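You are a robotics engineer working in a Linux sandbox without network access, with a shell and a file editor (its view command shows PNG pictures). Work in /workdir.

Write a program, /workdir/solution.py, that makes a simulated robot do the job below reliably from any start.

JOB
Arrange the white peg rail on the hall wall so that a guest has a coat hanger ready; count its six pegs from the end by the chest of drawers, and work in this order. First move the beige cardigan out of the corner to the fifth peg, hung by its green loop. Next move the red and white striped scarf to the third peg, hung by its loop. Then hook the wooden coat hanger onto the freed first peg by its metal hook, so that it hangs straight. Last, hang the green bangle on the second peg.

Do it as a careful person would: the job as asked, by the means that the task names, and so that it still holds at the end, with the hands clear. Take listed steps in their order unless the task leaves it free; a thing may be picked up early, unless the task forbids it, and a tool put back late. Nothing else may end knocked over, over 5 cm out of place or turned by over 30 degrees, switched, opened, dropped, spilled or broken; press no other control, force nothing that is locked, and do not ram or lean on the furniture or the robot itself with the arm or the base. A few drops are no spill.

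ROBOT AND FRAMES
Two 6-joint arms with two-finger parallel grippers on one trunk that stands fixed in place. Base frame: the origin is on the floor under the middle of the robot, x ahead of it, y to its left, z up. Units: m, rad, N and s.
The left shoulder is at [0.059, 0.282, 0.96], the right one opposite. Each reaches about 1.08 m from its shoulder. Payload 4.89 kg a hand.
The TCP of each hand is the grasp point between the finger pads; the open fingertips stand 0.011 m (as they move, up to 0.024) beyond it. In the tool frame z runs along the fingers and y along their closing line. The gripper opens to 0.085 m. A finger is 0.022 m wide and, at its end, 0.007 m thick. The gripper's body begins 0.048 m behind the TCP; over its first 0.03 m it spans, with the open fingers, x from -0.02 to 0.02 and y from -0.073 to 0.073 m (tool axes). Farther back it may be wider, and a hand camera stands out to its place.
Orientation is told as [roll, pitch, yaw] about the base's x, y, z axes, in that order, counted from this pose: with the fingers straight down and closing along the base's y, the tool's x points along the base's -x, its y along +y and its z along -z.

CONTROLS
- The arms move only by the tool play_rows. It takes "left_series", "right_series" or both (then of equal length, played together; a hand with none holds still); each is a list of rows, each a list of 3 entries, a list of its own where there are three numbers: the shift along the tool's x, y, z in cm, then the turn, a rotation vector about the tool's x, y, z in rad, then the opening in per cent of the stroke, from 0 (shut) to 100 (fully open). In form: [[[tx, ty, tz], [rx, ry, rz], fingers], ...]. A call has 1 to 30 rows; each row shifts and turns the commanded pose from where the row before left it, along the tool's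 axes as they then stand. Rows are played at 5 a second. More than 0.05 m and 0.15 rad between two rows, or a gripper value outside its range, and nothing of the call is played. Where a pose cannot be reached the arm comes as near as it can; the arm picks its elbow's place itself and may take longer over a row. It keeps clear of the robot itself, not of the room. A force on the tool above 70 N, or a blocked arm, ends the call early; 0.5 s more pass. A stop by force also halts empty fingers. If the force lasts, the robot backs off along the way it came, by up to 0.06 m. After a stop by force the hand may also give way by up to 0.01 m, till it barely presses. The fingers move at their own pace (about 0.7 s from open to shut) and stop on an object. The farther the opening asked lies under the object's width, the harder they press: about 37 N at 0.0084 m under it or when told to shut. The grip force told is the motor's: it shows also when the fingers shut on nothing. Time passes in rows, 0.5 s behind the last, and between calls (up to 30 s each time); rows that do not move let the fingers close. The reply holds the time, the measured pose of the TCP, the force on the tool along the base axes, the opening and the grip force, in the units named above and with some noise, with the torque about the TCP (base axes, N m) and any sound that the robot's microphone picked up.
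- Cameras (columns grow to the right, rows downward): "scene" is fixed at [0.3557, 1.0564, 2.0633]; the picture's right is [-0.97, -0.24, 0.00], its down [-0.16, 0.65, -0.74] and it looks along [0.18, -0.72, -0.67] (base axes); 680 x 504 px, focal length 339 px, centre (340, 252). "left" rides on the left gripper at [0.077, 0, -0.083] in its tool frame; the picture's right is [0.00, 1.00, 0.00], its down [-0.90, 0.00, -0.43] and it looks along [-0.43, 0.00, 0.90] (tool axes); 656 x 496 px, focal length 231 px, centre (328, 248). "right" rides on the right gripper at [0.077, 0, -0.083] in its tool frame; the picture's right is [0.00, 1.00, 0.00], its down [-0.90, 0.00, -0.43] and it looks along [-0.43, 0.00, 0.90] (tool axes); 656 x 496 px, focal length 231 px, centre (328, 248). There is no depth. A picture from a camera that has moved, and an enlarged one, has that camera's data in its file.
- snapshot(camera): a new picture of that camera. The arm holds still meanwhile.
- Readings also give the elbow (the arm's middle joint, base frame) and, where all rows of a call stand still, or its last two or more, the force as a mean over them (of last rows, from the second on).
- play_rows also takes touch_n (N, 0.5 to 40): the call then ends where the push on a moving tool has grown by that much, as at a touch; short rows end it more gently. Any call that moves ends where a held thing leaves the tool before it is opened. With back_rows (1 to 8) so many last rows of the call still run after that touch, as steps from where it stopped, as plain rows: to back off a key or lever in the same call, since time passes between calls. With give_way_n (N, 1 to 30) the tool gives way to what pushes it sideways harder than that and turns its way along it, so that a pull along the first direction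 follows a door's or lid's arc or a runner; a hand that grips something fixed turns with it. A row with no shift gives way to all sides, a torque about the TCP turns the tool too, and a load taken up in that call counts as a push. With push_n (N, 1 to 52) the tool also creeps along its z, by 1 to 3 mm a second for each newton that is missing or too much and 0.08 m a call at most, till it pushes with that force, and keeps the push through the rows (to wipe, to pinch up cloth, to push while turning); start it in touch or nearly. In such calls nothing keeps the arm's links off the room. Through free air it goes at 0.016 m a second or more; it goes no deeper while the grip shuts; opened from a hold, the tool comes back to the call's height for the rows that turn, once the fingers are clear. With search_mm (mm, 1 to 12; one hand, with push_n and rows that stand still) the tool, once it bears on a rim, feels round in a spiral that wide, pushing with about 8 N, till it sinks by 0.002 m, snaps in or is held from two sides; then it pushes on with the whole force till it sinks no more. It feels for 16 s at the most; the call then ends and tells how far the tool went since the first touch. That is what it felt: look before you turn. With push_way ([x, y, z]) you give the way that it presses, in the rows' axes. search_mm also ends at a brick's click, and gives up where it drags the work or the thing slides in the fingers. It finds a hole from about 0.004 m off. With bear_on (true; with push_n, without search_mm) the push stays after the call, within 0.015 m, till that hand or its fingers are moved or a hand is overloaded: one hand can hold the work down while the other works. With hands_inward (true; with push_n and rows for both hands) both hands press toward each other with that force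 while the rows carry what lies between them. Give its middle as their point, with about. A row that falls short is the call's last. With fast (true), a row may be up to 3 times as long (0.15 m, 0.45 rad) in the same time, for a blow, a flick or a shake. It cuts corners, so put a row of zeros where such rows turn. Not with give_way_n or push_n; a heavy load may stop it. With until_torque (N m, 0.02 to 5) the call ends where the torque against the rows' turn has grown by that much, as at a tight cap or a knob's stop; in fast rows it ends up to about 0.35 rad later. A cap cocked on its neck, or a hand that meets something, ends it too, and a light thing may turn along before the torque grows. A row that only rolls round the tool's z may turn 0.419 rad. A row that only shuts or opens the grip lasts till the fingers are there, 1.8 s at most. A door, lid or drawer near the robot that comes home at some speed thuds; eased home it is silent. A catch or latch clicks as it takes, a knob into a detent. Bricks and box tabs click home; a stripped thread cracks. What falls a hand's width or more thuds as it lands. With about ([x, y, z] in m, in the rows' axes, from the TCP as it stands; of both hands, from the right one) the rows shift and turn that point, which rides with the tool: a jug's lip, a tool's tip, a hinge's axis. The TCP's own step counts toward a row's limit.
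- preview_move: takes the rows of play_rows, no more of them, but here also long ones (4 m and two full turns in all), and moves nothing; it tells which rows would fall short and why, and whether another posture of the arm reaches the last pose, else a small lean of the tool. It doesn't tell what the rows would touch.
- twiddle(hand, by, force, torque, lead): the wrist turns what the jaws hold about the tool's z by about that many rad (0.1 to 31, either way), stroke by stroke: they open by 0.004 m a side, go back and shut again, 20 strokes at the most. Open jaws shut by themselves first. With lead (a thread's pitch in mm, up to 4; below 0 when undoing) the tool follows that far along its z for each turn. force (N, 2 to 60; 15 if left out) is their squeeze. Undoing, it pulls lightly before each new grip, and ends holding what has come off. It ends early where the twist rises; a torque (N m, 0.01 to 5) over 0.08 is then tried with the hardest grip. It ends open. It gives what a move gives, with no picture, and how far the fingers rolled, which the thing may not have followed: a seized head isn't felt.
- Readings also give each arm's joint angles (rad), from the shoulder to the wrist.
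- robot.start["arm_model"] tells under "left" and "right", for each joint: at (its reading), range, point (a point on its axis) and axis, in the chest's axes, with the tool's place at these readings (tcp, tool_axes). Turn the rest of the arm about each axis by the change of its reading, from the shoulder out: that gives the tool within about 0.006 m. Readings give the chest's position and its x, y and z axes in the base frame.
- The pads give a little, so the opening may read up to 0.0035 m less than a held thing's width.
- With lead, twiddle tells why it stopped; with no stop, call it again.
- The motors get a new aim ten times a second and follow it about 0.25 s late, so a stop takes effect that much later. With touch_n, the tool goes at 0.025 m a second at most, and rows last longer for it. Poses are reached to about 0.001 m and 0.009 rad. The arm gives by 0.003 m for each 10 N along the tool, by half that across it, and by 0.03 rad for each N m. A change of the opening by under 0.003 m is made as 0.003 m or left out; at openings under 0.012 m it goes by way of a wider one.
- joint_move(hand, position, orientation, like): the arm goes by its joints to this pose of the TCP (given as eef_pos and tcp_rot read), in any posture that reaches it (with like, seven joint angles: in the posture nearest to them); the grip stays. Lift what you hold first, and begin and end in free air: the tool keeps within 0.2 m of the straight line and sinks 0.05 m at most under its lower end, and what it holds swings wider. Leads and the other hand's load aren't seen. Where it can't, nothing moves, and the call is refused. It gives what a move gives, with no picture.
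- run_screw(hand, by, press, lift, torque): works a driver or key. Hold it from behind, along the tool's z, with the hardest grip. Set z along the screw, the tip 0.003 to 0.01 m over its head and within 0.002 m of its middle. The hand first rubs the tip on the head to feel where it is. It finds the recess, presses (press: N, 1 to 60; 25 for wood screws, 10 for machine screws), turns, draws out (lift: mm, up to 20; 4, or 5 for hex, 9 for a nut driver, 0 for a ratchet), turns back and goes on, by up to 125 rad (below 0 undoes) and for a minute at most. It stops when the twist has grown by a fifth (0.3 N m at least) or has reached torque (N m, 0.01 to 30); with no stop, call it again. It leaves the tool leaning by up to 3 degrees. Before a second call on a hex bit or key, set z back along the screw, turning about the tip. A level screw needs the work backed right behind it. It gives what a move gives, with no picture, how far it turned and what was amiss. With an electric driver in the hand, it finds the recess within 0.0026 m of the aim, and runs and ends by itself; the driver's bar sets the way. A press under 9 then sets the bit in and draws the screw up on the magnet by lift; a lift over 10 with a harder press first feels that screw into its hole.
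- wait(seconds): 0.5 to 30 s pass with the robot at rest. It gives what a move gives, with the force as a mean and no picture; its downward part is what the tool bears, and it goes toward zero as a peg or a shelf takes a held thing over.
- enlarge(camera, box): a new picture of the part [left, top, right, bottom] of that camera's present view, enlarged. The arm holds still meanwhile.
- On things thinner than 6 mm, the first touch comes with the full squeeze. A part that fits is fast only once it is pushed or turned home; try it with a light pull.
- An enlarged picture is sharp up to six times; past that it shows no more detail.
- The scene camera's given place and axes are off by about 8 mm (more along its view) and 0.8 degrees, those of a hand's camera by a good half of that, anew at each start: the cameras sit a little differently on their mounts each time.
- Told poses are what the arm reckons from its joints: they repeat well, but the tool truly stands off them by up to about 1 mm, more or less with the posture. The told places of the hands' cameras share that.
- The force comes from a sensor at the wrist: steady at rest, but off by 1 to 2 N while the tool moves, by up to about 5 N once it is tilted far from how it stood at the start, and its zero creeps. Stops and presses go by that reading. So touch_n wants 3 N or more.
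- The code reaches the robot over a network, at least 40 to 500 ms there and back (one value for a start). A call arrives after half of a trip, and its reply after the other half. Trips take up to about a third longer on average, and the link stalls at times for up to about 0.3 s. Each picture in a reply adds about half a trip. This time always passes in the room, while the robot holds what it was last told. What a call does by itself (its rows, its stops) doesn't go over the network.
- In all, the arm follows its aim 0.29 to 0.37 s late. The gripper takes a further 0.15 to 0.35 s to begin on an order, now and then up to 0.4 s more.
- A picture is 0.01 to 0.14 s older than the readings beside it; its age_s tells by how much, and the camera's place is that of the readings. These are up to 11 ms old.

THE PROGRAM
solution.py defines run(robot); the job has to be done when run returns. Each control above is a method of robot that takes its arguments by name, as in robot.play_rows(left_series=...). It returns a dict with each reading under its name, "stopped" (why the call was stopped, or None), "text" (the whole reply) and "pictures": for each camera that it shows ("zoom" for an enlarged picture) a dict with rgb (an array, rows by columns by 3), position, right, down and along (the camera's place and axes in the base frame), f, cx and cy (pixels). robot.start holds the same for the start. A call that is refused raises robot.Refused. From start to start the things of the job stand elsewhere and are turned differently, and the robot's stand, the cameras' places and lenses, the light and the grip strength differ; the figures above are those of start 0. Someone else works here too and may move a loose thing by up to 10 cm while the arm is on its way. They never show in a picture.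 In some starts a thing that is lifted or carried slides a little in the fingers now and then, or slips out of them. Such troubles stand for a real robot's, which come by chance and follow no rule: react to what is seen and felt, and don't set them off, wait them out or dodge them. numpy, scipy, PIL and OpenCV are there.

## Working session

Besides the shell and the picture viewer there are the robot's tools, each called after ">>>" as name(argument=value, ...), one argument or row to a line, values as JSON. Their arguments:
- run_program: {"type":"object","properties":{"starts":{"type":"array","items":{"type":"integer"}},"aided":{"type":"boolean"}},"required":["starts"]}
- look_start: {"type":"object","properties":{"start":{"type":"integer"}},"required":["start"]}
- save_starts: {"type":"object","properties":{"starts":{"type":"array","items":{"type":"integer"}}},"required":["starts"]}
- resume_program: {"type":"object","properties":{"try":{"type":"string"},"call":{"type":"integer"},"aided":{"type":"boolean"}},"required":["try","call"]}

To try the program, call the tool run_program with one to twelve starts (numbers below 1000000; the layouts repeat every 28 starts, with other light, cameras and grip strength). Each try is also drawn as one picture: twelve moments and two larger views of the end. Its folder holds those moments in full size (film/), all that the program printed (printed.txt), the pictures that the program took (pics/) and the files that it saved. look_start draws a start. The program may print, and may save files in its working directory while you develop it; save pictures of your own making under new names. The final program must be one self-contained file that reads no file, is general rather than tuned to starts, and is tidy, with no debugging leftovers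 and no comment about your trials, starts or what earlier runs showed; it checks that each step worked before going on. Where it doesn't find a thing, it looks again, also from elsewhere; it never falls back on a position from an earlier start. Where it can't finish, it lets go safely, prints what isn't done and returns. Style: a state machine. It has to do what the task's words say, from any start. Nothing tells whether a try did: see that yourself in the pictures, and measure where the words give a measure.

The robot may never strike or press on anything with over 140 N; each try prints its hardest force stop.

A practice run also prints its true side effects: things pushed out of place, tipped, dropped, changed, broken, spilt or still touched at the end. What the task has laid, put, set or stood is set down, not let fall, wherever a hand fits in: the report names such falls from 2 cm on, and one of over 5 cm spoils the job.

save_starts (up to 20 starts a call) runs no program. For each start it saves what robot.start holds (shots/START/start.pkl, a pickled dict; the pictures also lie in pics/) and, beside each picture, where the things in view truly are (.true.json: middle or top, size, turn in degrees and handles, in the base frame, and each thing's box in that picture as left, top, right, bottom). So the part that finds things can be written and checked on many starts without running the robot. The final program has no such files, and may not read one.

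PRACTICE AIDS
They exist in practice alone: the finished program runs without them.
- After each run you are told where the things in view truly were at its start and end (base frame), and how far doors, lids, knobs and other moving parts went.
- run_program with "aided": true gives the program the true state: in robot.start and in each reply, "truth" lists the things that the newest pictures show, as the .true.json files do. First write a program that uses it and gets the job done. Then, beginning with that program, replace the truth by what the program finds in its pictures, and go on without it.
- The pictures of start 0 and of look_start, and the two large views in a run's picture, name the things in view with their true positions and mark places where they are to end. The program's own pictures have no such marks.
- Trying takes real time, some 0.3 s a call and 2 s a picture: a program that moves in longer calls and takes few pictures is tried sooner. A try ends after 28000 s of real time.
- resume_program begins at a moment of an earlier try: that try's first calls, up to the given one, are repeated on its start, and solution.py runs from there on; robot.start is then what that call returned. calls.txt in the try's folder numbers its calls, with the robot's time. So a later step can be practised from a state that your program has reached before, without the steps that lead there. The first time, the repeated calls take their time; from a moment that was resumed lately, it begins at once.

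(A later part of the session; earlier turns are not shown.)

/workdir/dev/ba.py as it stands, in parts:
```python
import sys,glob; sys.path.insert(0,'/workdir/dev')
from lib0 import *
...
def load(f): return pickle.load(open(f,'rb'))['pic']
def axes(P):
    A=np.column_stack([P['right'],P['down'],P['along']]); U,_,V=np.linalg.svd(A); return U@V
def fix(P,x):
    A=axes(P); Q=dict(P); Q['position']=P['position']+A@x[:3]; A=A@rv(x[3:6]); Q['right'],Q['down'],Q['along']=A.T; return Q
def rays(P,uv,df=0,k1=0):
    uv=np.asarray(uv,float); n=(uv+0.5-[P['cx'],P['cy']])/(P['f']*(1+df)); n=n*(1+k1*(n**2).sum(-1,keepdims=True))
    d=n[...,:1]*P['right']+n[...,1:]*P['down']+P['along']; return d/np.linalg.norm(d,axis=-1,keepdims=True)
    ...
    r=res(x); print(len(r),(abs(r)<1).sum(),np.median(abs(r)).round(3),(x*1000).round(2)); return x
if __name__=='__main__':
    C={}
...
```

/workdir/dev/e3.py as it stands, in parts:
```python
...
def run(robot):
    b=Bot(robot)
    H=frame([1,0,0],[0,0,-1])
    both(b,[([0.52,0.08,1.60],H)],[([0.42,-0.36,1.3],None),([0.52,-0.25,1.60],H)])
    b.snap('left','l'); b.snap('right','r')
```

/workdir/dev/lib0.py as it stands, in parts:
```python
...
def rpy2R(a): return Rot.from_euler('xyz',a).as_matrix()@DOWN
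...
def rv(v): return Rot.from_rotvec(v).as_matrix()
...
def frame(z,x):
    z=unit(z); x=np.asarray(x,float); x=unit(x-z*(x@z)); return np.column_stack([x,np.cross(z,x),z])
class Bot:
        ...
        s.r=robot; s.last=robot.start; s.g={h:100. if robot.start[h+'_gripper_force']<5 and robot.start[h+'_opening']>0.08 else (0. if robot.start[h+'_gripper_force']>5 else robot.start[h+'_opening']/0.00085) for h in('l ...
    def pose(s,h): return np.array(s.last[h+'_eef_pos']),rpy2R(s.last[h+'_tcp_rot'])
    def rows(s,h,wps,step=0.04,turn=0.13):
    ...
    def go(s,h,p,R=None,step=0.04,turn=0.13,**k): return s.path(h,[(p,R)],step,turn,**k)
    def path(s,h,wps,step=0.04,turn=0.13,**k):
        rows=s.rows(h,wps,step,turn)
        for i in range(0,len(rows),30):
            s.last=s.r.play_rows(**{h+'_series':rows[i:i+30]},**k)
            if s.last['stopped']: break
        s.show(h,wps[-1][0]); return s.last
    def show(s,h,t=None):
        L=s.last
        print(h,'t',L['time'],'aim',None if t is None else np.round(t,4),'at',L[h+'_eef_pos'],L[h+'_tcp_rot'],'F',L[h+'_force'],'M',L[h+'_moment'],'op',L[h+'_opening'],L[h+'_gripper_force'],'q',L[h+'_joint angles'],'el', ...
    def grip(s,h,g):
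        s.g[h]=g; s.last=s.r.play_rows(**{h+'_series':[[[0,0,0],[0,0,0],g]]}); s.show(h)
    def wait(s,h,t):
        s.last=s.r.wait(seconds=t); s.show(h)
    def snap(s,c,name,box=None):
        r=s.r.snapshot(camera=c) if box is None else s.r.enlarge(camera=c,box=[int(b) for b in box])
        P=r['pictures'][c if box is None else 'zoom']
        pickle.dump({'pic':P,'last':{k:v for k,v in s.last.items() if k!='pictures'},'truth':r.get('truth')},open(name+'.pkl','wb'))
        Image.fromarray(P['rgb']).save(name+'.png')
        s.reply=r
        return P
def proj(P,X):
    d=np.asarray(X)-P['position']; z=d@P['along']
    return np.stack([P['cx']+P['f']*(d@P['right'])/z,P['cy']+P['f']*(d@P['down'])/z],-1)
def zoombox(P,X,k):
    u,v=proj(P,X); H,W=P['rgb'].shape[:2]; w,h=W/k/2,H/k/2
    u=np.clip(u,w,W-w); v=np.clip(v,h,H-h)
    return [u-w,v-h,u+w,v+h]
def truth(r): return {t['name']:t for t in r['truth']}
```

View /workdir/pics/a.png

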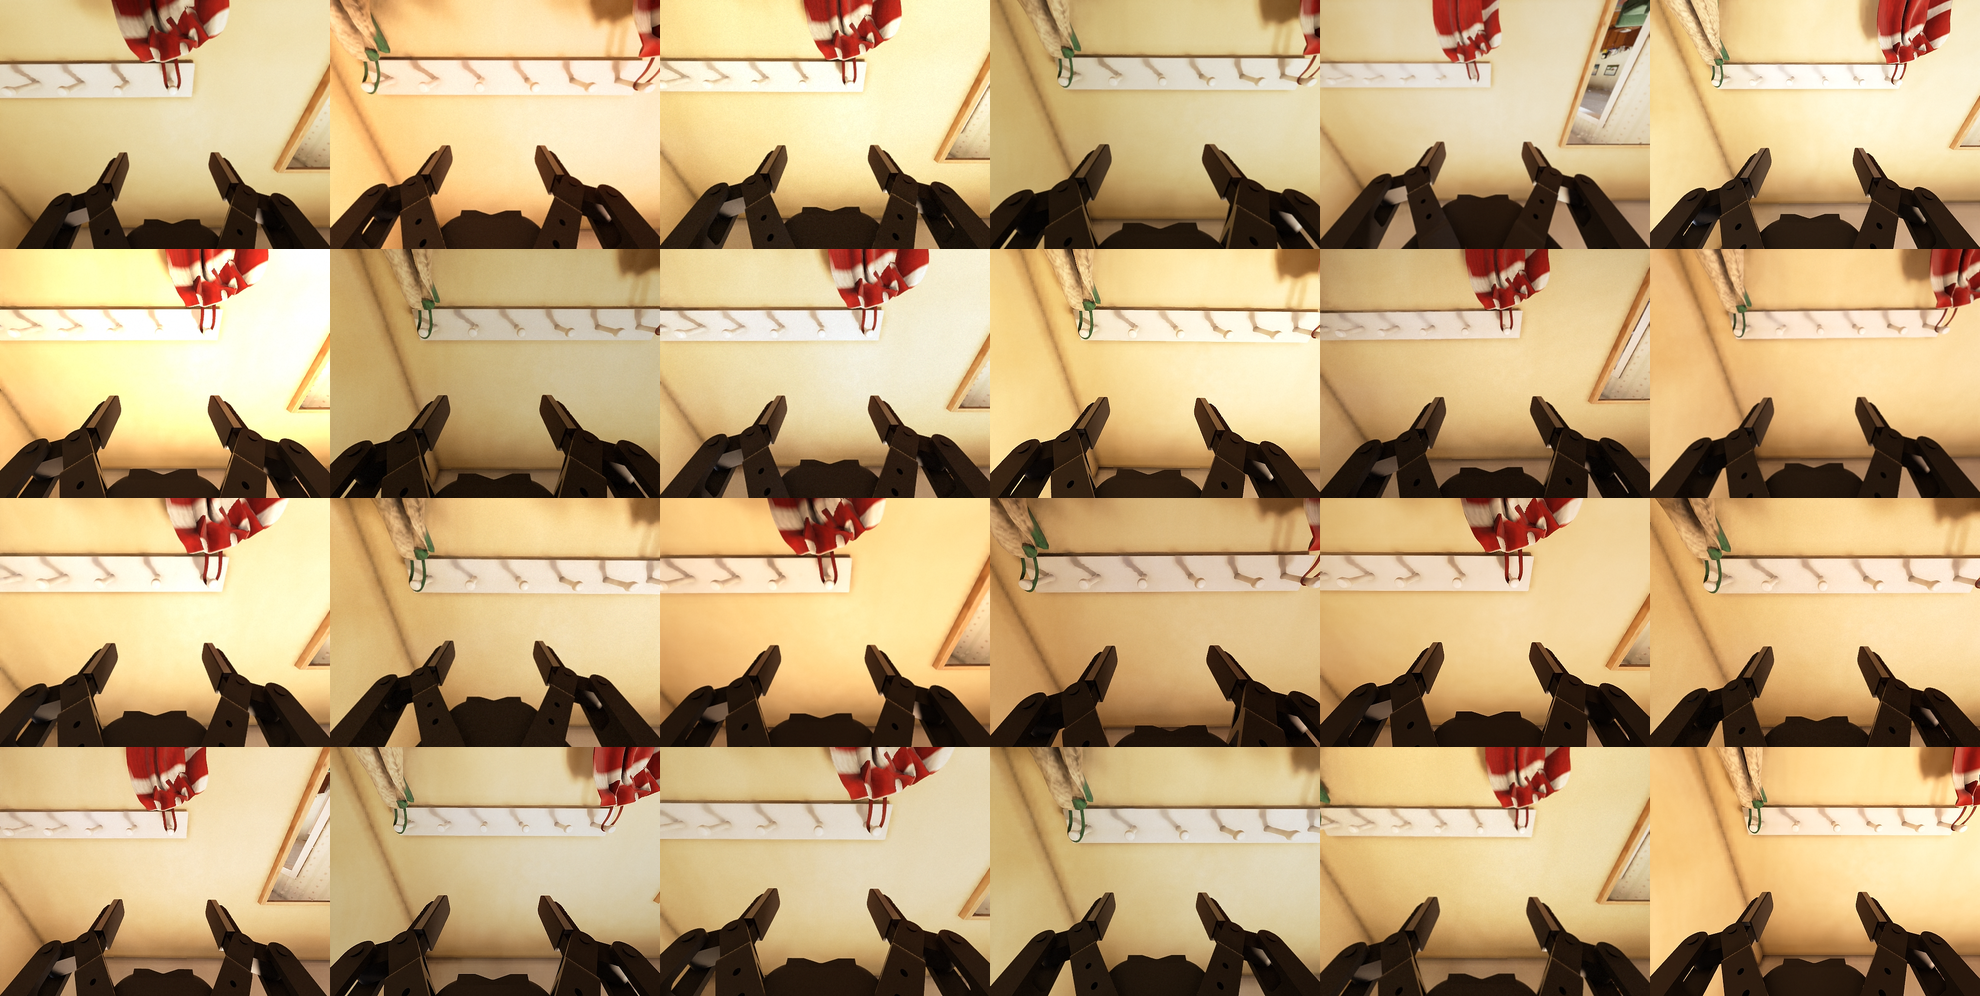

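```bash
cd /workdir; cat > dev/gm.py <<'E'
import sys,glob; sys.path.insert(0,'/workdir/dev')
from ba import *
from scipy import ndimage as ndi
from scipy.sparse import lil_matrix
def sdf(rgb):
    g=cv2.GaussianBlur(rgb[...,:2].astype(np.float32).mean(2),(0,0),0.7)
    k=np.ones((9,9),np.uint8); hi,lo=cv2.dilate(g,k),cv2.erode(g,k)
    t=np.where((hi-lo>45)&(lo<60),(hi+lo)/2,65).astype(np.float32)
    m=(cv2.resize(g-t,None,fx=3,fy=3,interpolation=cv2.INTER_LINEAR)<0).astype(np.uint8)
    n,lab=cv2.connectedComponents(m); m=np.isin(lab,[i for i in np.unique(lab[-1]) if i]).astype(np.uint8)
    n,lab=cv2.connectedComponents(1-m); big=np.argmax(np.bincount(lab[lab>0])); m=(lab!=big).astype(np.uint8)
    d=cv2.distanceTransform(1-m,cv2.DIST_L2,0)-cv2.distanceTransform(m,cv2.DIST_L2,0); d-=0.5*np.sign(d)
    return cv2.resize(d/3,None,fx=1/3,fy=1/3,interpolation=cv2.INTER_AREA)
if __name__=='__main__':
    fs=sorted(glob.glob('runs/006_*/[lr].pkl')); D=[pickle.load(open(f,'rb')) for f in fs]
    As=[];cs=[]
    for f,d in zip(fs,D):
        h='left' if f.endswith('l.pkl') else 'right'; R=rpy2R(d['last'][h+'_tcp_rot']); As.append(R.T@axes(d['pic'])); cs.append(R.T@(d['pic']['position']-d['last'][h+'_eef_pos']))
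    print(np.mean(As,0).round(4),np.mean(cs,0).round(5),np.std(cs,0).round(5),np.std(As,0).max())
    A0=Rot.from_matrix(As).mean().as_matrix(); c0=np.mean(cs,0); c0[1]=0
    S=[sdf(d['pic']['rgb']) for d in D]
    ref=fs.index('runs/006_start1/l.pkl')
    im=cv2.resize(D[ref]['pic']['rgb'][260:],None,fx=3,fy=3,interpolation=cv2.INTER_CUBIC)
    c=max(cv2.findContours((S[ref]>0).astype(np.uint8),cv2.RETR_EXTERNAL,cv2.CHAIN_APPROX_NONE)[0],key=len)[:,0]
    c=c[(c[:,0]>25)&(c[:,0]<342)&(c[:,1]>200)][::7]
    for i,p in enumerate(c): q=(int(p[0]*3+1),int((p[1]-260)*3+1)); cv2.circle(im,q,2,(255,0,0),-1); cv2.putText(im,str(i),q,0,0.35,(0,0,255))
    Image.fromarray(im).save('pics/a.png')
    pickle.dump((fs,S,A0,c0,c,ref),open('dev/gm.pkl','wb'))
E
python3 dev/gm.py
```

```text
[[ 3.000e-04 -9.027e-01 -4.302e-01]
 [ 1.000e+00  1.000e-04  5.000e-04]
 [-4.000e-04 -4.302e-01  9.027e-01]] [ 0.07607  0.00012 -0.08309] [0.0004  0.00046 0.00023] 0.000997223411983836
```

View /workdir/pics/a.png

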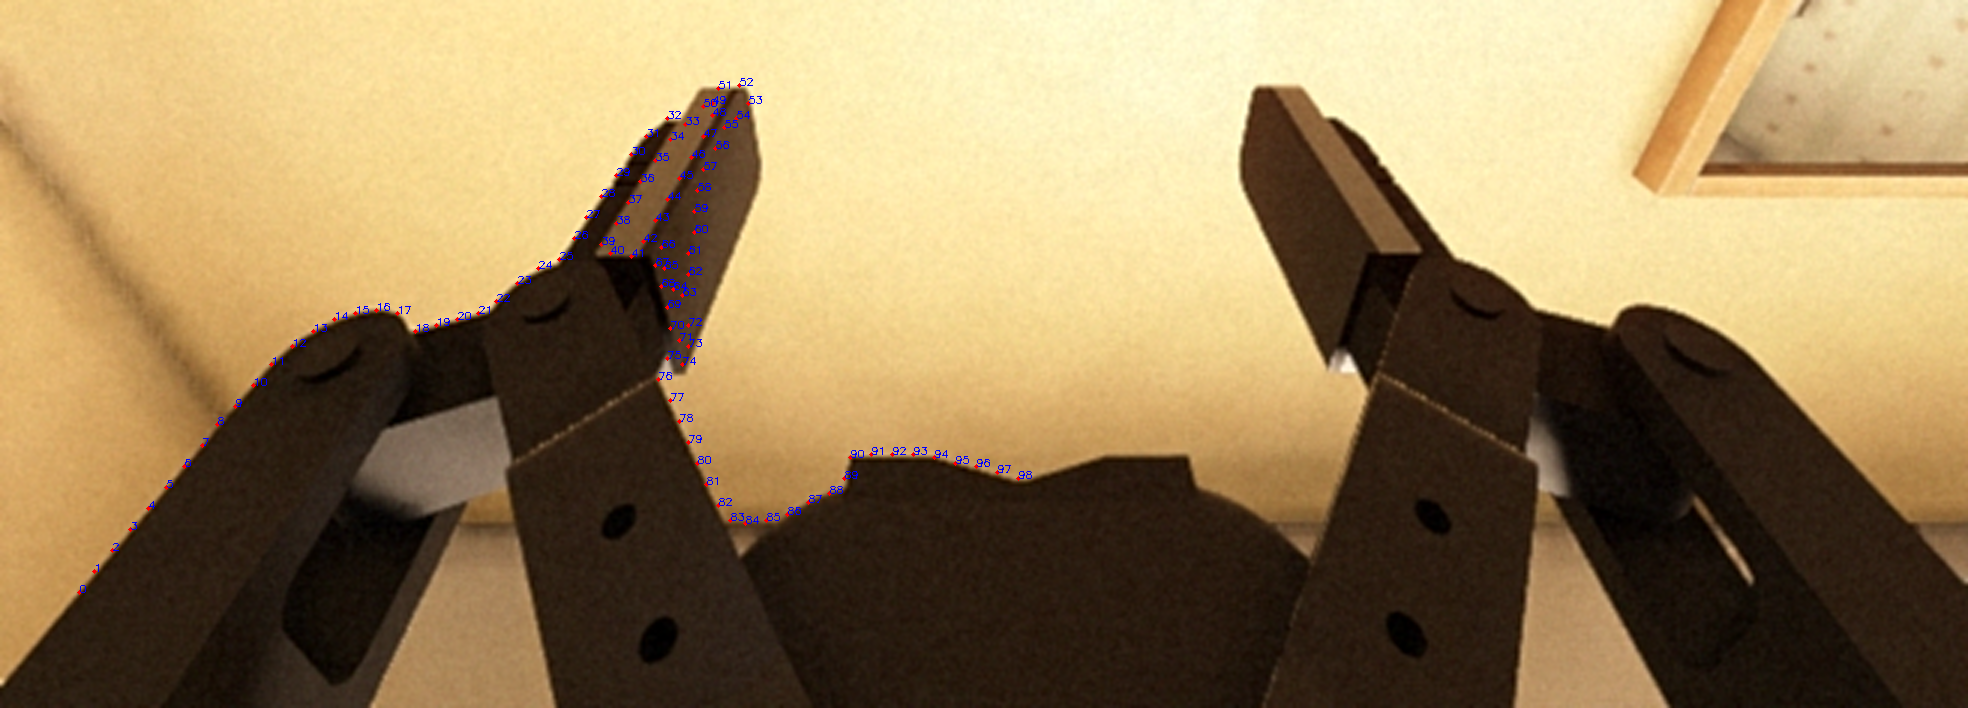

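```bash
cd /workdir; cat > dev/gm2.py <<'E'
import sys,glob; sys.path.insert(0,'/workdir/dev')
from ba import *
from scipy import ndimage as ndi
np.set_printoptions(precision=2,suppress=True,linewidth=200)
fs,_,A0,c0,_,ref=pickle.load(open('dev/gm.pkl','rb'))
s,c=0.4302,0.9027; A0=np.array([[0,-c,-s],[1,0,0],[0,-s,c]]); c0=np.array([0.0765,0,-0.083])
Ps=[load(f) for f in fs]
def sdf(rgb):
    g=cv2.GaussianBlur(rgb[...,1].astype(np.float32),(0,0),0.7)
    m=(g<0.5*np.percentile(g,88,axis=1)[:,None]).astype(np.uint8); m[:255]=0; m[-1]=1
    n,lab=cv2.connectedComponents(m); m=(lab==lab[-1,0]).astype(np.uint8)
    n,lab=cv2.connectedComponents(1-m); m=(lab!=lab[0,0]).astype(np.uint8)
    d=cv2.distanceTransform(1-m,cv2.DIST_L2,0)-cv2.distanceTransform(m,cv2.DIST_L2,0); return cv2.GaussianBlur(d-0.5*np.sign(d),(0,0),0.8)
S=[sdf(P['rgb']) for P in Ps]; G=[cv2.GaussianBlur(P['rgb'][...,1].astype(np.float32),(0,0),0.8) for P in Ps]
# segments in the 3x picture, with a guess of tool x
seg=[((95,572),(268,368),.0135),((315,331),(345,315),.0135),((362,311),(392,311),.0135),((420,331),(480,316),.006),((500,300),(540,270),.0135),((575,237),(615,178),.008),
((680,125),(698,94),.011),((706,88),(738,88),.011),((749,100),(760,160),0),((755,195),(692,350),-.011),((664,388),(715,495),.0175),((790,514),(838,491),.0375),((847,482),(851,463),.0375),((860,458),(928,458),.0375),((945,462),(1012,480),.0375)]
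def back(p,x):
    d=A0@np.array([((p[0]+.5)/3-328)/230.9,((p[1]+.5)/3+260-248)/230.9,1]); o=c0+A0@[-0.0037,-0.0014,-0.002]; return o+d*(x-o[0])/d[0]
X0=np.array([[back(a,x),back(b,x)] for a,b,x in seg]); X0[8]=[back(seg[8][0],.008),back(seg[8][1],-.008)]
print(X0.reshape(-1,6)*1000)
t=np.linspace(0,1,4)[None,:,None]
def pts(X):
    p=(X[:,:1]*(1-t)+X[:,1:]*t).reshape(-1,3); d=np.repeat(X[:,1]-X[:,0],4,0); m=np.array([1,-1,1])
    return np.vstack([p,p*m]),np.vstack([d,-d*m])
def pr(x,p):
    q=(p-c0-A0@x[:3])@(A0@rv(x[3:6])); return q[:,:2]/q[:,2:]*230.9+[327.5,247.5]
def samp(I,uv): return ndi.map_coordinates(I,[uv[...,1],uv[...,0]],order=1,mode='nearest')
def nrm(x,p,d):
    a=pr(x,p+d*0.01)-pr(x,p); a/=np.linalg.norm(a,axis=1,keepdims=True); return np.column_stack([a[:,1],-a[:,0]])
def edges(g,uv,n,w):
    s=np.arange(-w,w+.01,0.25); pro=samp(g,uv[:,None]+n[:,None]*(s[None,:,None]+.5))-samp(g,uv[:,None]+n[:,None]*(s[None,:,None]-.5))
    k=pro.argmax(1); top=pro.max(1); wt=np.clip(pro-0.6*top[:,None],0,None)*(abs(s-s[k][:,None])<2)
    return (wt*s).sum(1)/(wt.sum(1)+1e-9),(top>6)&(uv[:,1]<490)&(uv[:,0]>4)&(uv[:,0]<651)
p,d=pts(X0); C=[]
for Sd in S:
    x=np.zeros(3)
    for sc in(10,2): x=least_squares(lambda x:samp(Sd,pr(np.r_[x,0,0,0],p)),x,loss='soft_l1',f_scale=sc,x_scale=0.001,diff_step=None).x
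    C.append(np.r_[x,0,0,0,0])
C=np.array(C); X=X0.copy(); N=len(C)
known={}
for st in (1,2):
    cal=pickle.load(open(f'runs/005_start{st}/cal.pkl','rb'))
    for h in 'lr': known[fs.index(f'runs/006_start{st}/{h}.pkl')]=cal[h]
for it,w in enumerate((6,4,3,2.5)):
    p,d=pts(X); O=[]
    for x,g in zip(C,G):
        uv,n=pr(x,p),nrm(x,p,d); o,ok=edges(g,uv,n,w); O.append((uv+n*o[:,None],n*ok[:,None]))
    def res(z):
        Cc=z[:N*7].reshape(N,7); Xc=z[N*7:].reshape(-1,2,3); p,_=pts(Xc)
        r=np.concatenate([((pr(x,p)-u)*n).sum(1)+x[6]*100*(n!=0).any(1) for x,(u,n) in zip(Cc,O)])/0.2
        r=np.sign(r)*np.sqrt(2*np.log1p(r*r/2))
        e=(Xc-X0); dd=X0[:,1]-X0[:,0]; dd/=np.linalg.norm(dd,axis=1,keepdims=True)
        return np.concatenate([r,(Cc/[.003,.003,.005,.005,.005,.005,.005]).ravel(),e.ravel()/0.01,(e*dd[:,None]).sum(2).ravel()/0.0005,(Xc[8:10,:,1].ravel()+0.0426)/0.0002,(Xc[9,:,0]+0.011)/0.0002,(Xc[6,:,0]-0.011)/0.0003]+[(Cc[i,:6]-k)/[.001,.001,.003,.001,.001,.001] for i,k in known.items()])
    z=least_squares(res,np.r_[C.ravel(),X.ravel()],x_scale=0.001,max_nfev=15).x
    C=z[:N*7].reshape(N,7); X=z[N*7:].reshape(-1,2,3); r=res(z)[:N*len(p)].reshape(N,2,-1,4); print(np.median(abs(r))*.2,np.median(abs(r),(0,1,3))*.2)
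print(X.reshape(-1,6)*1000); print(C.mean(0)*1000,C.std(0)*1000)
for i,k in known.items(): print(C[i]*1000,k*1000)
pickle.dump((X,dict(zip(fs,C))),open('dev/gm2.pkl','wb'))
E
python3 dev/gm2.py
```

```text
[[ 13.5  -71.99 -56.26  13.5  -73.97 -39.88]
 [ 13.5  -72.83 -35.89  13.5  -71.28 -34.03]
 [ 13.5  -69.87 -33.55  13.5  -66.67 -33.55]
 [  6.   -68.68 -30.32   6.   -63.04 -28.38]
 [ 13.5  -56.03 -32.2   13.5  -53.96 -28.28]
 [  8.   -56.65 -18.41   8.   -56.64  -7.63]
 [ 11.   -49.95   0.49  11.   -50.13   8.36]
 [ 11.   -49.43  10.01  11.   -44.15  10.01]
 [  8.   -43.02  10.79  -8.   -44.43  14.34]
 [-11.   -44.09   8.73 -11.   -44.09 -20.61]
 [ 17.5  -32.37 -44.48  17.5  -24.8  -53.03]
 [ 37.5  -13.71 -64.11  37.5  -11.43 -63.04]
 [ 37.5  -11.03 -62.61  37.5  -10.98 -61.67]
 [ 37.5  -10.52 -61.41  37.5   -6.77 -61.41]
 [ 37.5   -5.82 -61.62  37.5   -2.17 -62.51]]
0.09506159457080797 [0.01 0.21 0.28 0.06 0.28 0.13 0.21 0.12 0.1  0.08 0.05 0.   0.   0.   0.  ]
0.0968606341884291 [0.04 0.11 0.23 0.06 0.35 0.08 0.21 0.08 0.16 0.1  0.08 0.08 0.   0.14 0.09]
0.0953479123376245 [0.02 0.09 0.1  0.04 0.25 0.06 0.23 0.14 0.17 0.06 0.11 0.07 0.   0.18 0.16]
0.09214102421991038 [0.04 0.12 0.   0.1  0.24 0.04 0.19 0.11 0.26 0.09 0.11 0.09 0.   0.13 0.12]
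[[ 12.65 -71.38 -56.17  12.17 -73.85 -39.81]
 [ 12.15 -72.15 -36.46  12.4  -70.06 -35.17]
 [ 13.5  -69.87 -33.55  13.5  -66.67 -33.55]
 [  7.15 -67.6  -33.6    7.09 -61.94 -31.6 ]
 [ 12.27 -55.43 -32.47  12.5  -53.09 -28.75]
 [  7.29 -55.75 -18.35   7.14 -55.82  -7.61]
 [ 10.74 -49.39   0.45  11.1  -48.6    8.44]
 [  9.78 -49.43   8.97  10.27 -44.13   8.38]
 [  7.98 -42.66  10.87  -9.08 -42.61  10.15]
 [-10.82 -42.77   8.72 -10.88 -42.62 -20.59]
 [ 16.75 -32.98 -45.01  17.22 -25.57 -53.72]
 [  7.93 -19.61 -51.42   7.98 -17.39 -50.33]
 [ 40.14  -9.99 -62.71  30.63 -12.9  -61.57]
 [ 10.41 -10.57 -48.59   9.96  -6.79 -48.47]
 [ 10.26  -2.99 -49.89  10.49   0.69 -50.85]]
[-0.05 -0.36  1.26  0.19 -0.42  0.09 -0.55] [2.4  2.85 5.23 4.1  4.79 3.56 1.81]
[-3.33  0.57 -3.25  2.82  4.29  2.5  -1.75] [-3.72 -1.43  1.21  2.09  4.56  5.41]
[-2.12  3.51 10.73 -0.38  3.27  0.26 -1.54] [-1.19  1.51  9.51 -0.14  2.65 -0.31]
[-2.02 -1.09 -2.32 -0.48 -4.54  1.08 -1.21] [-2.68 -1.75 -2.69 -0.15 -4.19  1.  ]
[ 2.47 -2.29  2.98 -3.05  1.07 -9.72  1.65] [ 3.22 -2.29  4.48 -2.27  0.33 -9.57]
```

```bash
cd /workdir; sed -i 's/,\.0375)/,.010)/g; s/\[-0.0037,-0.0014,-0.002\]/[-0.0033,0,-0.003]/' dev/gm2.py; cat >> dev/gm2.py <<'E'
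ims=[]
for i in (0,3,4,6,15,20):
    im=cv2.resize(Ps[i]['rgb'][260:],None,fx=1.5,fy=1.5)
    for q in pr(C[i],pts(X)[0]): cv2.circle(im,(int(q[0]*1.5+.75),int((q[1]-260)*1.5+.75)),1,(0,0,255),-1)
    ims.append(im)
Image.fromarray(np.vstack([np.hstack(ims[i:i+2]) for i in (0,2,4)])).save('pics/a.png')
E
python3 dev/gm2.py | tail -24
```

```text
0.049852518595104915 [0.   0.09 0.19 0.01 0.1  0.17 0.25 0.15 0.03 0.07 0.01 0.   0.   0.   0.  ]
0.060127287268602836 [0.01 0.13 0.1  0.02 0.11 0.13 0.26 0.09 0.14 0.13 0.01 0.01 0.   0.01 0.01]
0.06860456990663283 [0.03 0.12 0.15 0.01 0.1  0.14 0.32 0.1  0.12 0.12 0.   0.03 0.   0.03 0.01]
0.06248902295987242 [0.05 0.15 0.08 0.02 0.09 0.11 0.36 0.08 0.12 0.13 0.02 0.05 0.   0.02 0.02]
[[ 13.02 -71.77 -58.3   12.03 -74.65 -42.11]
 [ 13.49 -70.37 -38.94  12.7  -68.44 -37.5 ]
 [ 11.71 -68.75 -37.36  13.62 -65.32 -38.1 ]
 [  7.82 -66.26 -36.15   7.9  -60.7  -34.2 ]
 [ 13.3  -54.85 -34.44  10.89 -54.14 -29.85]
 [  7.82 -55.97 -20.71   6.18 -57.14 -10.18]
 [ 11.13 -50.1   -2.01  10.82 -48.94   5.69]
 [ 10.55 -48.46   6.06   9.45 -43.24   7.59]
 [  7.88 -42.48   7.88  -8.85 -42.76   8.61]
 [-10.91 -42.76   6.31 -10.92 -42.61 -22.65]
 [ 17.68 -33.02 -47.81  17.92 -25.7  -56.38]
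 [  8.71 -19.08 -54.14   8.83 -15.22 -52.58]
 [ 24.28  -8.55 -50.54  13.88 -12.5  -48.7 ]
 [ 10.85 -14.55 -51.45  10.94  -8.35 -51.5 ]
 [ 10.96  -7.56 -51.61  11.06  -1.59 -53.25]]
[ 0.12 -0.45  1.77 -0.7  -0.86  1.48 -0.94] [2.47 2.82 8.35 4.51 4.63 4.22 9.44]
[-3.25  1.41 -6.12  2.43  3.4   2.74 -7.32] [-3.72 -1.43  1.21  2.09  4.56  5.41]
[-2.01  3.19 15.51 -0.14  1.5  -0.94 18.8 ] [-1.19  1.51  9.51 -0.14  2.65 -0.31]
[-1.97 -0.19 -5.24 -0.09 -5.11  1.06 -6.75] [-2.68 -1.75 -2.69 -0.15 -4.19  1.  ]
[ 2.58 -4.37 11.01 -2.21  1.32 -7.48 17.79] [ 3.22 -2.29  4.48 -2.27  0.33 -9.57]
```

View /workdir/pics/a.png

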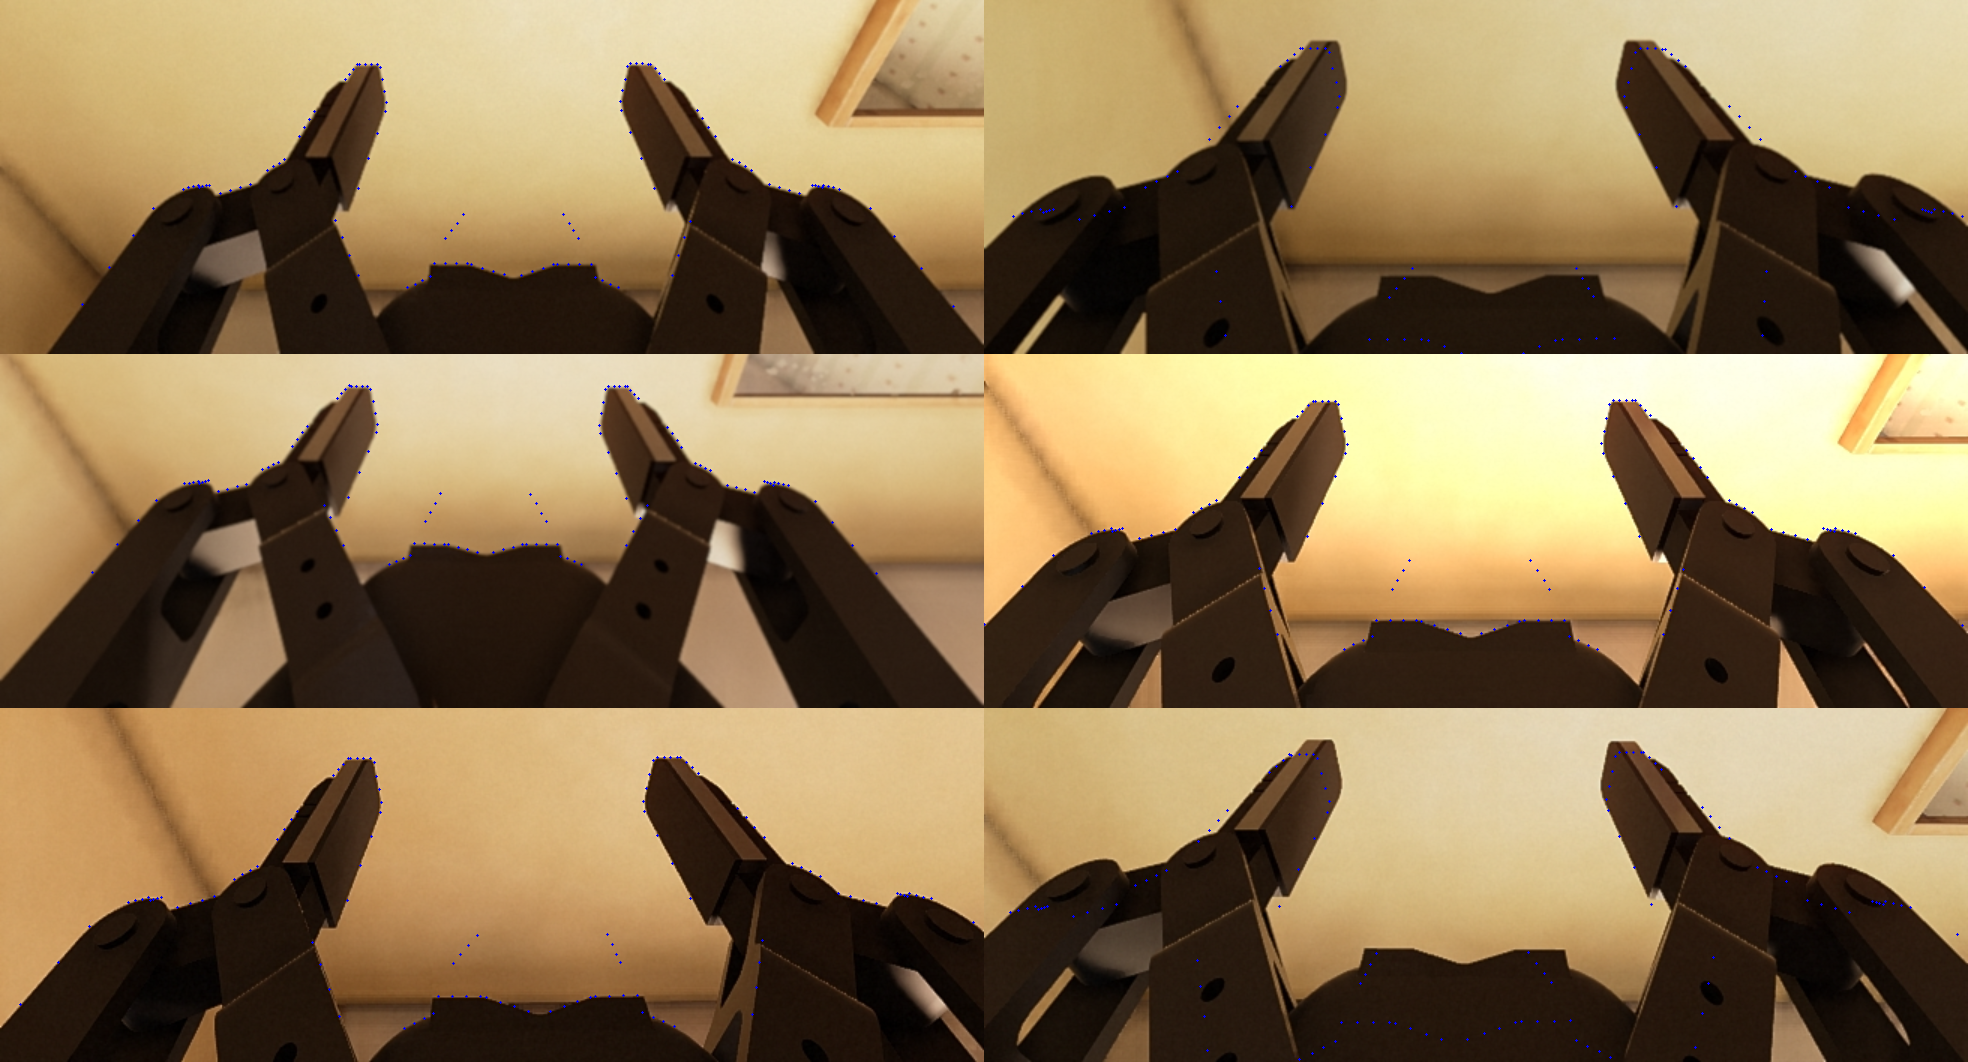

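```bash
cd /workdir; sed -i "s/order=1,mode='nearest')/order=1,mode='nearest',output=float)/" dev/gm2.py; python3 dev/gm2.py | tail -24
```

```text
0.0510351923835509 [0.   0.09 0.19 0.01 0.1  0.18 0.27 0.15 0.03 0.07 0.   0.   0.   0.   0.  ]
0.060234745492084324 [0.01 0.1  0.06 0.02 0.1  0.13 0.32 0.08 0.14 0.14 0.01 0.03 0.   0.01 0.  ]
0.05730112058243822 [0.01 0.15 0.12 0.01 0.1  0.12 0.27 0.09 0.1  0.1  0.01 0.01 0.   0.02 0.02]
0.06554637654478633 [0.03 0.13 0.09 0.04 0.1  0.1  0.26 0.09 0.1  0.11 0.03 0.08 0.   0.03 0.02]
[[ 12.58 -71.98 -58.25  11.96 -74.47 -42.19]
 [ 13.27 -70.27 -39.12  12.43 -68.32 -37.59]
 [ 13.19 -68.62 -38.27  13.14 -65.51 -38.35]
 [  7.76 -66.16 -36.49   7.84 -60.59 -34.54]
 [ 13.15 -54.61 -34.58  11.44 -52.95 -30.4 ]
 [  7.66 -55.88 -20.73   6.42 -56.71 -10.17]
 [ 11.55 -49.22  -1.89  10.58 -49.3    5.65]
 [ 10.43 -48.46   5.64  10.53 -43.25   5.52]
 [  7.93 -42.47   7.71  -8.76 -42.89   8.69]
 [-10.96 -42.72   6.35 -10.92 -42.52 -22.66]
 [ 17.69 -33.12 -47.87  17.85 -25.8  -56.44]
 [  8.71 -18.96 -54.41   8.82 -15.12 -52.82]
 [ 16.25 -14.53 -49.87  14.58 -14.33 -48.88]
 [ 10.94 -14.54 -51.79  10.97  -8.35 -51.81]
 [ 11.01  -7.64 -51.9   11.1   -1.66 -53.54]]
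[-0.25 -0.14  1.8  -0.53  0.22 -0.63 -0.8 ] [2.45 2.68 8.42 3.89 5.07 4.84 9.74]
[-3.25  1.71 -6.14  2.51  3.52  2.72 -6.7 ] [-3.72 -1.43  1.21  2.09  4.56  5.41]
[-1.99  2.67 15.42 -0.67  1.2  -0.87 11.91] [-1.19  1.51  9.51 -0.14  2.65 -0.31]
[-1.99  0.09 -5.25 -0.38 -4.84  1.07 -6.2 ] [-2.68 -1.75 -2.69 -0.15 -4.19  1.  ]
[ 2.61 -4.15 11.54 -1.72  0.57 -8.67 19.58] [ 3.22 -2.29  4.48 -2.27  0.33 -9.57]
```

```bash
cd /workdir; sed '/^known=/,$d' dev/gm2.py > /tmp/t.py; cat >> /tmp/t.py <<'E'
print(C[:,:3].T*1000)
for i in (ref,3,0):
    uv,n=pr(C[i],p),nrm(C[i],p,d); o,ok=edges(G[i],uv,n,4)
    print(samp(S[i],uv)[1::4]); print(o[1::4]); print(ok[1::4]*1)
E
python3 /tmp/t.py
```

```text
[[ 13.5  -70.72 -58.12  13.5  -72.67 -41.96]
 [ 13.5  -71.55 -38.01  13.5  -70.01 -36.17]
 [ 13.5  -68.62 -35.7   13.5  -65.47 -35.7 ]
 [  6.   -67.54 -32.45   6.   -61.96 -30.52]
 [ 13.5  -54.96 -34.37  13.5  -52.92 -30.51]
 [  8.   -55.62 -20.69   8.   -55.61 -10.04]
 [ 11.   -48.98  -2.06  11.   -49.16   5.72]
 [ 11.   -48.46   7.34  11.   -43.26   7.34]
 [  8.   -42.15   8.17  -8.   -43.63  11.88]
 [-11.   -43.32   6.36 -11.   -43.31 -22.7 ]
 [ 17.5  -31.58 -46.53  17.5  -24.11 -54.96]
 [ 10.   -19.8  -52.58  10.   -16.04 -50.82]
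 [ 10.   -15.38 -50.11  10.   -15.29 -48.56]
 [ 10.   -14.55 -48.14  10.    -8.35 -48.14]
 [ 10.    -6.79 -48.47  10.    -0.77 -49.95]]
[[  -3.93    1.81   -3.1    -1.88    1.39    2.75  182.71    0.51   -2.45    3.41   -3.29    0.3     5.2     0.91    0.83   -7.23   -2.79   -0.9     0.74    0.98    2.63   -0.85    1.87    0.33]
 [  -7.77    0.09   -0.07    2.77    1.91   -2.44 -292.53    0.62   -1.46   -3.89   -1.69   -3.16   -1.22    1.9    -3.85   -0.52   -1.33   -4.17   -6.85   -1.87    2.72   -0.38   -4.      0.45]
 [  -4.5    -0.61   -3.23   20.04  -11.04   -1.57 -181.94   17.79   -2.37   13.53    2.29   -2.27   15.63   -7.23   13.9    16.42   16.62   13.83   -1.71   15.35   19.92   -3.07   13.26    0.46]]
[ 0.64 -0.26  0.31 -0.43 -0.89  0.42  0.13  0.44 -0.08  0.02  0.64  0.43  0.61  0.51  0.04  0.54 -0.27 -1.17 -1.28 -0.88  0.86  0.61  0.44 -1.21 -0.21 -0.13 -0.42 -0.74 -0.49  0.06]
[-0.11 -0.    0.02  0.3   0.8  -0.23  0.59  0.17  0.57  0.5  -0.7   0.23 -0.06  0.1   0.24 -0.02  0.71  1.43  1.74  0.97 -0.69  0.09  0.7   1.73  0.71  0.46  1.    0.92  0.44  0.2 ]
[1 1 1 1 1 1 1 1 1 1 1 1 1 1 1 1 1 1 1 1 1 1 1 1 1 1 1 1 1 1]
[-68.95   9.32  -0.21 -26.44  -7.61   6.87  -0.22   0.78 -10.68  -4.94  -2.93  -1.44   0.05   3.31   0.05 -61.96  -2.21   0.77 -26.32  -7.59   6.95   1.1    2.14 -12.03  -5.1   -2.68  -1.18   0.05
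   3.31   0.05]
[-0.    2.28  0.82 -3.61  2.51 -2.61 -0.06 -1.04 -3.98  3.93  1.45  0.   -0.23 -0.56 -2.99 -0.    3.   -0.81 -3.06  2.36  1.62 -1.11 -2.63 -3.83  3.92  0.28  0.   -3.34  1.82  3.5 ]
[0 0 1 0 0 0 1 1 0 1 0 0 0 0 0 0 0 1 0 0 0 1 1 0 1 0 0 0 0 0]
[ 0.48 -0.22 -0.74 -0.52 -0.59  0.83 -0.2  -0.65 -0.71 -0.46  0.79  0.23 -0.16  0.21  0.48  0.85 -0.35 -0.64 -0.65 -0.82  0.4  -0.34 -0.66 -0.6   0.27  0.25  0.51  0.34  0.21  0.36]
[-0.96  0.07  0.98  0.38  0.95 -0.73  0.38  0.96  1.39  1.05 -0.78  1.21  0.23  0.02 -0.21 -0.19  0.7   1.12  0.83  1.12 -0.13  0.91  1.32  0.96 -0.01 -0.45  0.45 -0.    0.08 -0.09]
[1 1 1 1 1 1 1 1 1 1 1 1 1 1 1 1 1 1 1 1 1 1 1 1 1 1 1 1 1 1]
```

```bash
cd /workdir; python3 - <<'E'
s=open('dev/gm2.py').read()
a=s.index("    x=np.zeros(3)\n"); b=s.index("    C.append(np.r_[x,0,0,0,0])")
s=s[:a]+"""    gr=np.stack(np.meshgrid(*[np.arange(-k,k+1)*.001 for k in (11,11,20)]),-1).reshape(-1,1,3)
    q=((p[1::2]-c0)@A0)[None]-gr; uv=q[...,:2]/q[...,2:]*230.9+[327.5,247.5]
    cost=np.where(uv[...,1]<490,np.minimum(abs(samp(Sd,uv)),5),3).mean(1); x=gr[cost.argmin(),0]
"""+s[b:]
open('dev/gm2.py','w').write(s)
E
python3 dev/gm2.py | tail -24
```

```text
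0.08742698027246365 [0.03 0.12 0.23 0.06 0.26 0.06 0.12 0.08 0.07 0.07 0.13 0.23 0.07 0.08 0.05]
0.09035232373795188 [0.02 0.09 0.28 0.05 0.22 0.1  0.09 0.08 0.2  0.06 0.08 0.21 0.06 0.07 0.05]
0.08022792466435483 [0.02 0.11 0.   0.07 0.22 0.1  0.09 0.08 0.25 0.06 0.08 0.21 0.05 0.07 0.05]
0.09480526033446346 [0.03 0.11 0.2  0.06 0.23 0.1  0.09 0.08 0.24 0.06 0.08 0.22 0.05 0.08 0.05]
[[ 12.24 -71.54 -58.22  12.15 -73.64 -42.08]
 [ 12.17 -72.78 -36.99  12.07 -71.14 -35.23]
 [ 12.64 -68.62 -35.13  11.66 -65.47 -34.03]
 [  7.14 -67.26 -33.26   6.89 -61.77 -31.07]
 [ 12.21 -56.26 -33.67  12.03 -54.45 -29.71]
 [  7.18 -55.9  -20.69   6.82 -55.99 -10.04]
 [ 10.93 -49.21  -2.06  10.95 -49.08   5.72]
 [  9.99 -48.46   8.99   9.8  -43.26   9.23]
 [  8.58 -42.62  10.5   -8.32 -42.64  10.88]
 [-10.9  -42.7    6.36 -10.9  -42.66 -22.7 ]
 [ 16.93 -31.55 -46.51  17.1  -24.23 -55.07]
 [  7.89 -20.29 -51.54   7.54 -16.65 -49.54]
 [ 10.2  -15.38 -50.11  10.28 -15.36 -48.55]
 [ 10.19 -14.54 -48.27  10.16  -8.35 -48.26]
 [ 10.16  -6.81 -48.56  10.29  -0.84 -50.22]]
[-0.02 -0.47  1.57 -0.05 -0.09  0.26 -0.85] [2.42 2.85 5.31 3.52 4.24 3.58 1.41]
[-3.35  0.45 -3.07  2.65  4.3   2.34 -1.9 ] [-3.72 -1.43  1.21  2.09  4.56  5.41]
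[-2.11  3.43 10.92 -0.1   3.2   0.4  -1.56] [-1.19  1.51  9.51 -0.14  2.65 -0.31]
[-2.08 -1.18 -2.16 -0.21 -4.13  0.91 -1.31] [-2.68 -1.75 -2.69 -0.15 -4.19  1.  ]
[ 2.49 -2.42  3.17 -3.02  1.09 -9.5   1.66] [ 3.22 -2.29  4.48 -2.27  0.33 -9.57]
```

```bash
cd /workdir; cat > dev/geo.py <<'E'
import sys,glob; sys.path.insert(0,'/workdir/dev')
from ba import *
np.set_printoptions(precision=1,suppress=True,linewidth=200)
_,CAL=pickle.load(open('/workdir/dev/gm2.pkl','rb'))
def pic(run,name,h):
    st=run.split('start')[1]; return fix(load(f'/workdir/runs/{run}/{name}.pkl'),CAL[f'runs/006_start{st}/{h}.pkl'])
def tri(obs):
    A=np.zeros((3,3)); b=np.zeros(3)
    for P,uv in obs:
        d=rays(P,uv); M=np.eye(3)-np.outer(d,d); A+=M; b+=M@P['position']
    X=np.linalg.solve(A,b); return X,max(np.linalg.norm(proj(P,X)-.5-uv) for P,uv in obs)
def onplane(P,uv,ax,val):
    d=rays(P,uv); return P['position']+d*((val-P['position'][ax])/d[...,ax])[...,None]
E
cat > /tmp/t.py <<'E'
import sys; sys.path.insert(0,'/workdir/dev')
from geo import *
L=[pic('005_start1',f'plz{i}','l') for i in range(3)]+[pic('004_start1',n,'l') for n in('l1z','l2z','l1','l2','l1z2')]
R=[pic('005_start1',f'prz{i}','r') for i in range(3)]+[pic('004_start1',n,'r') for n in('r1z','r2z','r1','r2')]
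p1=np.array([.796,.1425,1.563]); p6=p1-[0,.625,0]
def T(n,V,o,*obs):
    X,e=tri([(V[i],(u,v)) for i,u,v in obs]); print(n,(X-o)*1000,round(e,1)); return X
k=T('knob1',L,p1,(0,336,361),(1,256,363),(2,378,346),(3,334,371),(4,261,362)); print('r',35*np.linalg.norm(k-L[0]['position'])/L[0]['f']*1000, 35*(k-L[0]['position'])@L[0]['along']/L[0]['f']*1000)
T('base',L,p1,(0,334,318),(1,408,323),(2,303,325),(3,332,300),(4,412,311))
T('corner lo',L,p1,(0,476,206),(1,557,177),(3,475,189),(4,532,194)); T('corner hi',L,p1,(0,464,402),(1,529,441),(3,460,387),(4,513,434))
T('wall hi',L,p1,(1,549,425),(4,540,422))
T('s end R',L,p1,(1,203,156),(2,316,119))
print('wallpt',(onplane(L[1],[549,425],1,p1[1]+.0625)-p1)*1000,(onplane(L[1],[578,184],1,p1[1]+.0625)-p1)*1000)
k=T('knob6',R,p6,(0,330,345),(1,220,341),(2,333,326),(3,321,353),(4,241,358))
T('corner lo',R,p6,(0,178,182),(3,186,166),(2,177,191)); T('corner hi',R,p6,(0,192,394),(1,316,432),(3,211,374),(4,316,362))
print('corner',(onplane(R[5],[[150,20],[215,280]],0,p1[0]+.085)-p6)*1000,(onplane(R[6],[[198,30],[238,260]],0,p1[0]+.085)-p6)*1000)
print('mirror',(onplane(L[5],[[540,358],[645,150]],0,p1[0]+.085)-p1)*1000,(onplane(L[5],[[548,364]],1,p1[1]+.39)-p1)*1000)
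C=pic('005_start1','cl0','l'); print('chest',(onplane(C,[[141,10],[216,315],[640,12],[520,318]],2,.8)-p1)*1000)
E
python3 /tmp/t.py
```

```text
knob1 [-36.5   0.7  -3.8] 2.9
r 11.342037650323924 11.2838904462453
base [ 39.1   0.6 -12.9] 3.3
corner lo [ 40.   62.3 -62. ] 2.0
corner hi [38.8 62.8 26.5] 1.7
wall hi [55.5 62.  24.4] 2.7
s end R [-38.3 -21.8 -69.8] 1.8
wallpt [53.5 62.5 22.8] [ 53.   62.5 -61.3]
knob6 [-38.6  -0.4  -3.6] 2.6
corner lo [ 39.  -62.3 -61.4] 1.0
corner hi [ 37.5 -61.4  27.8] 1.6
corner [[  85.  -181.6 -193.1]
 [  85.  -178.7  169.5]] [[  85.  -253.5 -217.9]
 [  85.  -267.7  194.4]]
mirror [[ 85.  493.4 383.1]
 [ 85.  472.5 -61.5]] [[ -7.6 390.  283.5]]
chest [[-433.7  128.7 -763. ]
 [  27.8  121.7 -763. ]
 [-432.5  719.9 -763. ]
 [  37.6  744.8 -763. ]]
```

```bash
cd /workdir; python3 - <<'E'
s=open('dev/lib0.py').read()
a=s.index("        print(h,'t'"); b=s.index("    def grip")
s=s[:a]+"""        o=getattr(s,'o',np.zeros(3))
        if getattr(s,'verbose',False) or L['stopped']: print(h[0],'at',np.round((L[h+'_eef_pos']-o)*1000,1),'F',L[h+'_force'],'M',L[h+'_moment'],'op',L[h+'_opening'],L[h+'_gripper_force'],L['stopped'] or '',[l for l in L['text'].split('\\n') if not l.startswith(('left','right','chest','time'))] or '')
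"""+s[b:]
s+="""
def campose(c,R): return np.asarray(c)-R@[0.0765,0,-0.083],R
"""
open('dev/lib0.py','w').write(s)
E
cat > dev/e4.py <<'E'
def run(robot):
    b=Bot(robot); T=truth(robot.start)
    p1=np.array(T['left peg rail hook']['top'])
    peg=[p1+[0,-0.125*i,0] for i in range(6)]
    H=frame([1,0,0],[0,0,-1])
    b.path('left',[([0.5,0.35,1.4],H),campose(p1+[-0.07,0.28,-0.12],frame([1,-0.9,0],[0,0,-1]))]); b.wait('left',.5)
    P=b.snap('left','a'); b.snap('left','az',zoombox(P,p1+[0,0,-0.05],3))
    b.go('left',[0.5,0.4,1.4],H)
    U=frame([1,0,0],[0,0.3,1])
    b.path('right',[([0.42,-0.33,1.3],None),([0.55,-0.25,1.4],H),([0.58,-0.25,1.4],U)])
    b.go('right',*campose(peg[5]+[-0.06,0.26,-0.08],frame([1,-1,0],[0.2,0.2,1]))); b.wait('right',.5)
    P=b.snap('right','b'); b.snap('right','bz',zoombox(P,peg[5]+[0,0,-0.05],3))
    b.path('right',[([0.68,-0.25,1.36],U),campose(p1+[-0.05,-0.35,-0.15],frame([1,1,0],[-0.2,0.2,1]))]); b.wait('right',.5)
    P=b.snap('right','c'); b.snap('right','cz',zoombox(P,p1+[0,0,-0.1],2))
    b.go('right',*campose(p1+[-0.38,-0.08,-0.15],U)); b.wait('right',.5)
    P=b.snap('right','d')
    b.go('right',*campose(peg[5]+[-0.38,0.1,-0.15],U)); b.wait('right',.5)
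    P=b.snap('right','e')
E
cat dev/lib0.py dev/e4.py > solution.py
```

```text
(no output)
```

>>> run_program(
  starts=[1],
  aided=true,
)

```text
start 1: the program ran to its end; ended at 43 s after 21 calls; force stops 0; side effects: none; picture: runs/007_start1/film.png
truly, at the start (base frame, m): cardigan middle [0.751, -0.51, 1.118], turned 86.0 degrees; fifth peg rail hook top [0.796, -0.357, 1.563], turned -90.0 degrees; scarf middle [0.783, 0.132, 1.116], turned -90.0 degrees; third peg rail hook top [0.796, -0.107, 1.563], turned -90.0 degrees; wooden hanger middle [0.489, 0.52, 0.807], turned 90.0 degrees; left peg rail hook top [0.796, 0.143, 1.563], turned -90.0 degrees; bangle middle [0.667, 0.617, 0.806], turned -21.0 degrees; second peg rail hook top [0.796, 0.018, 1.563], turned -90.0 degrees
truly, at the end (base frame, m): cardigan middle [0.754, -0.51, 1.118], turned 85.0 degrees; fifth peg rail hook top [0.796, -0.357, 1.563], turned -90.0 degrees; scarf middle [0.783, 0.132, 1.116], turned -90.0 degrees; third peg rail hook top [0.796, -0.107, 1.563], turned -90.0 degrees; wooden hanger middle [0.489, 0.52, 0.807], turned 90.0 degrees; left peg rail hook top [0.796, 0.143, 1.563], turned -90.0 degrees; bangle middle [0.667, 0.617, 0.806], turned -21.0 degrees; second peg rail hook top [0.796, 0.018, 1.563], turned -90.0 degrees
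```

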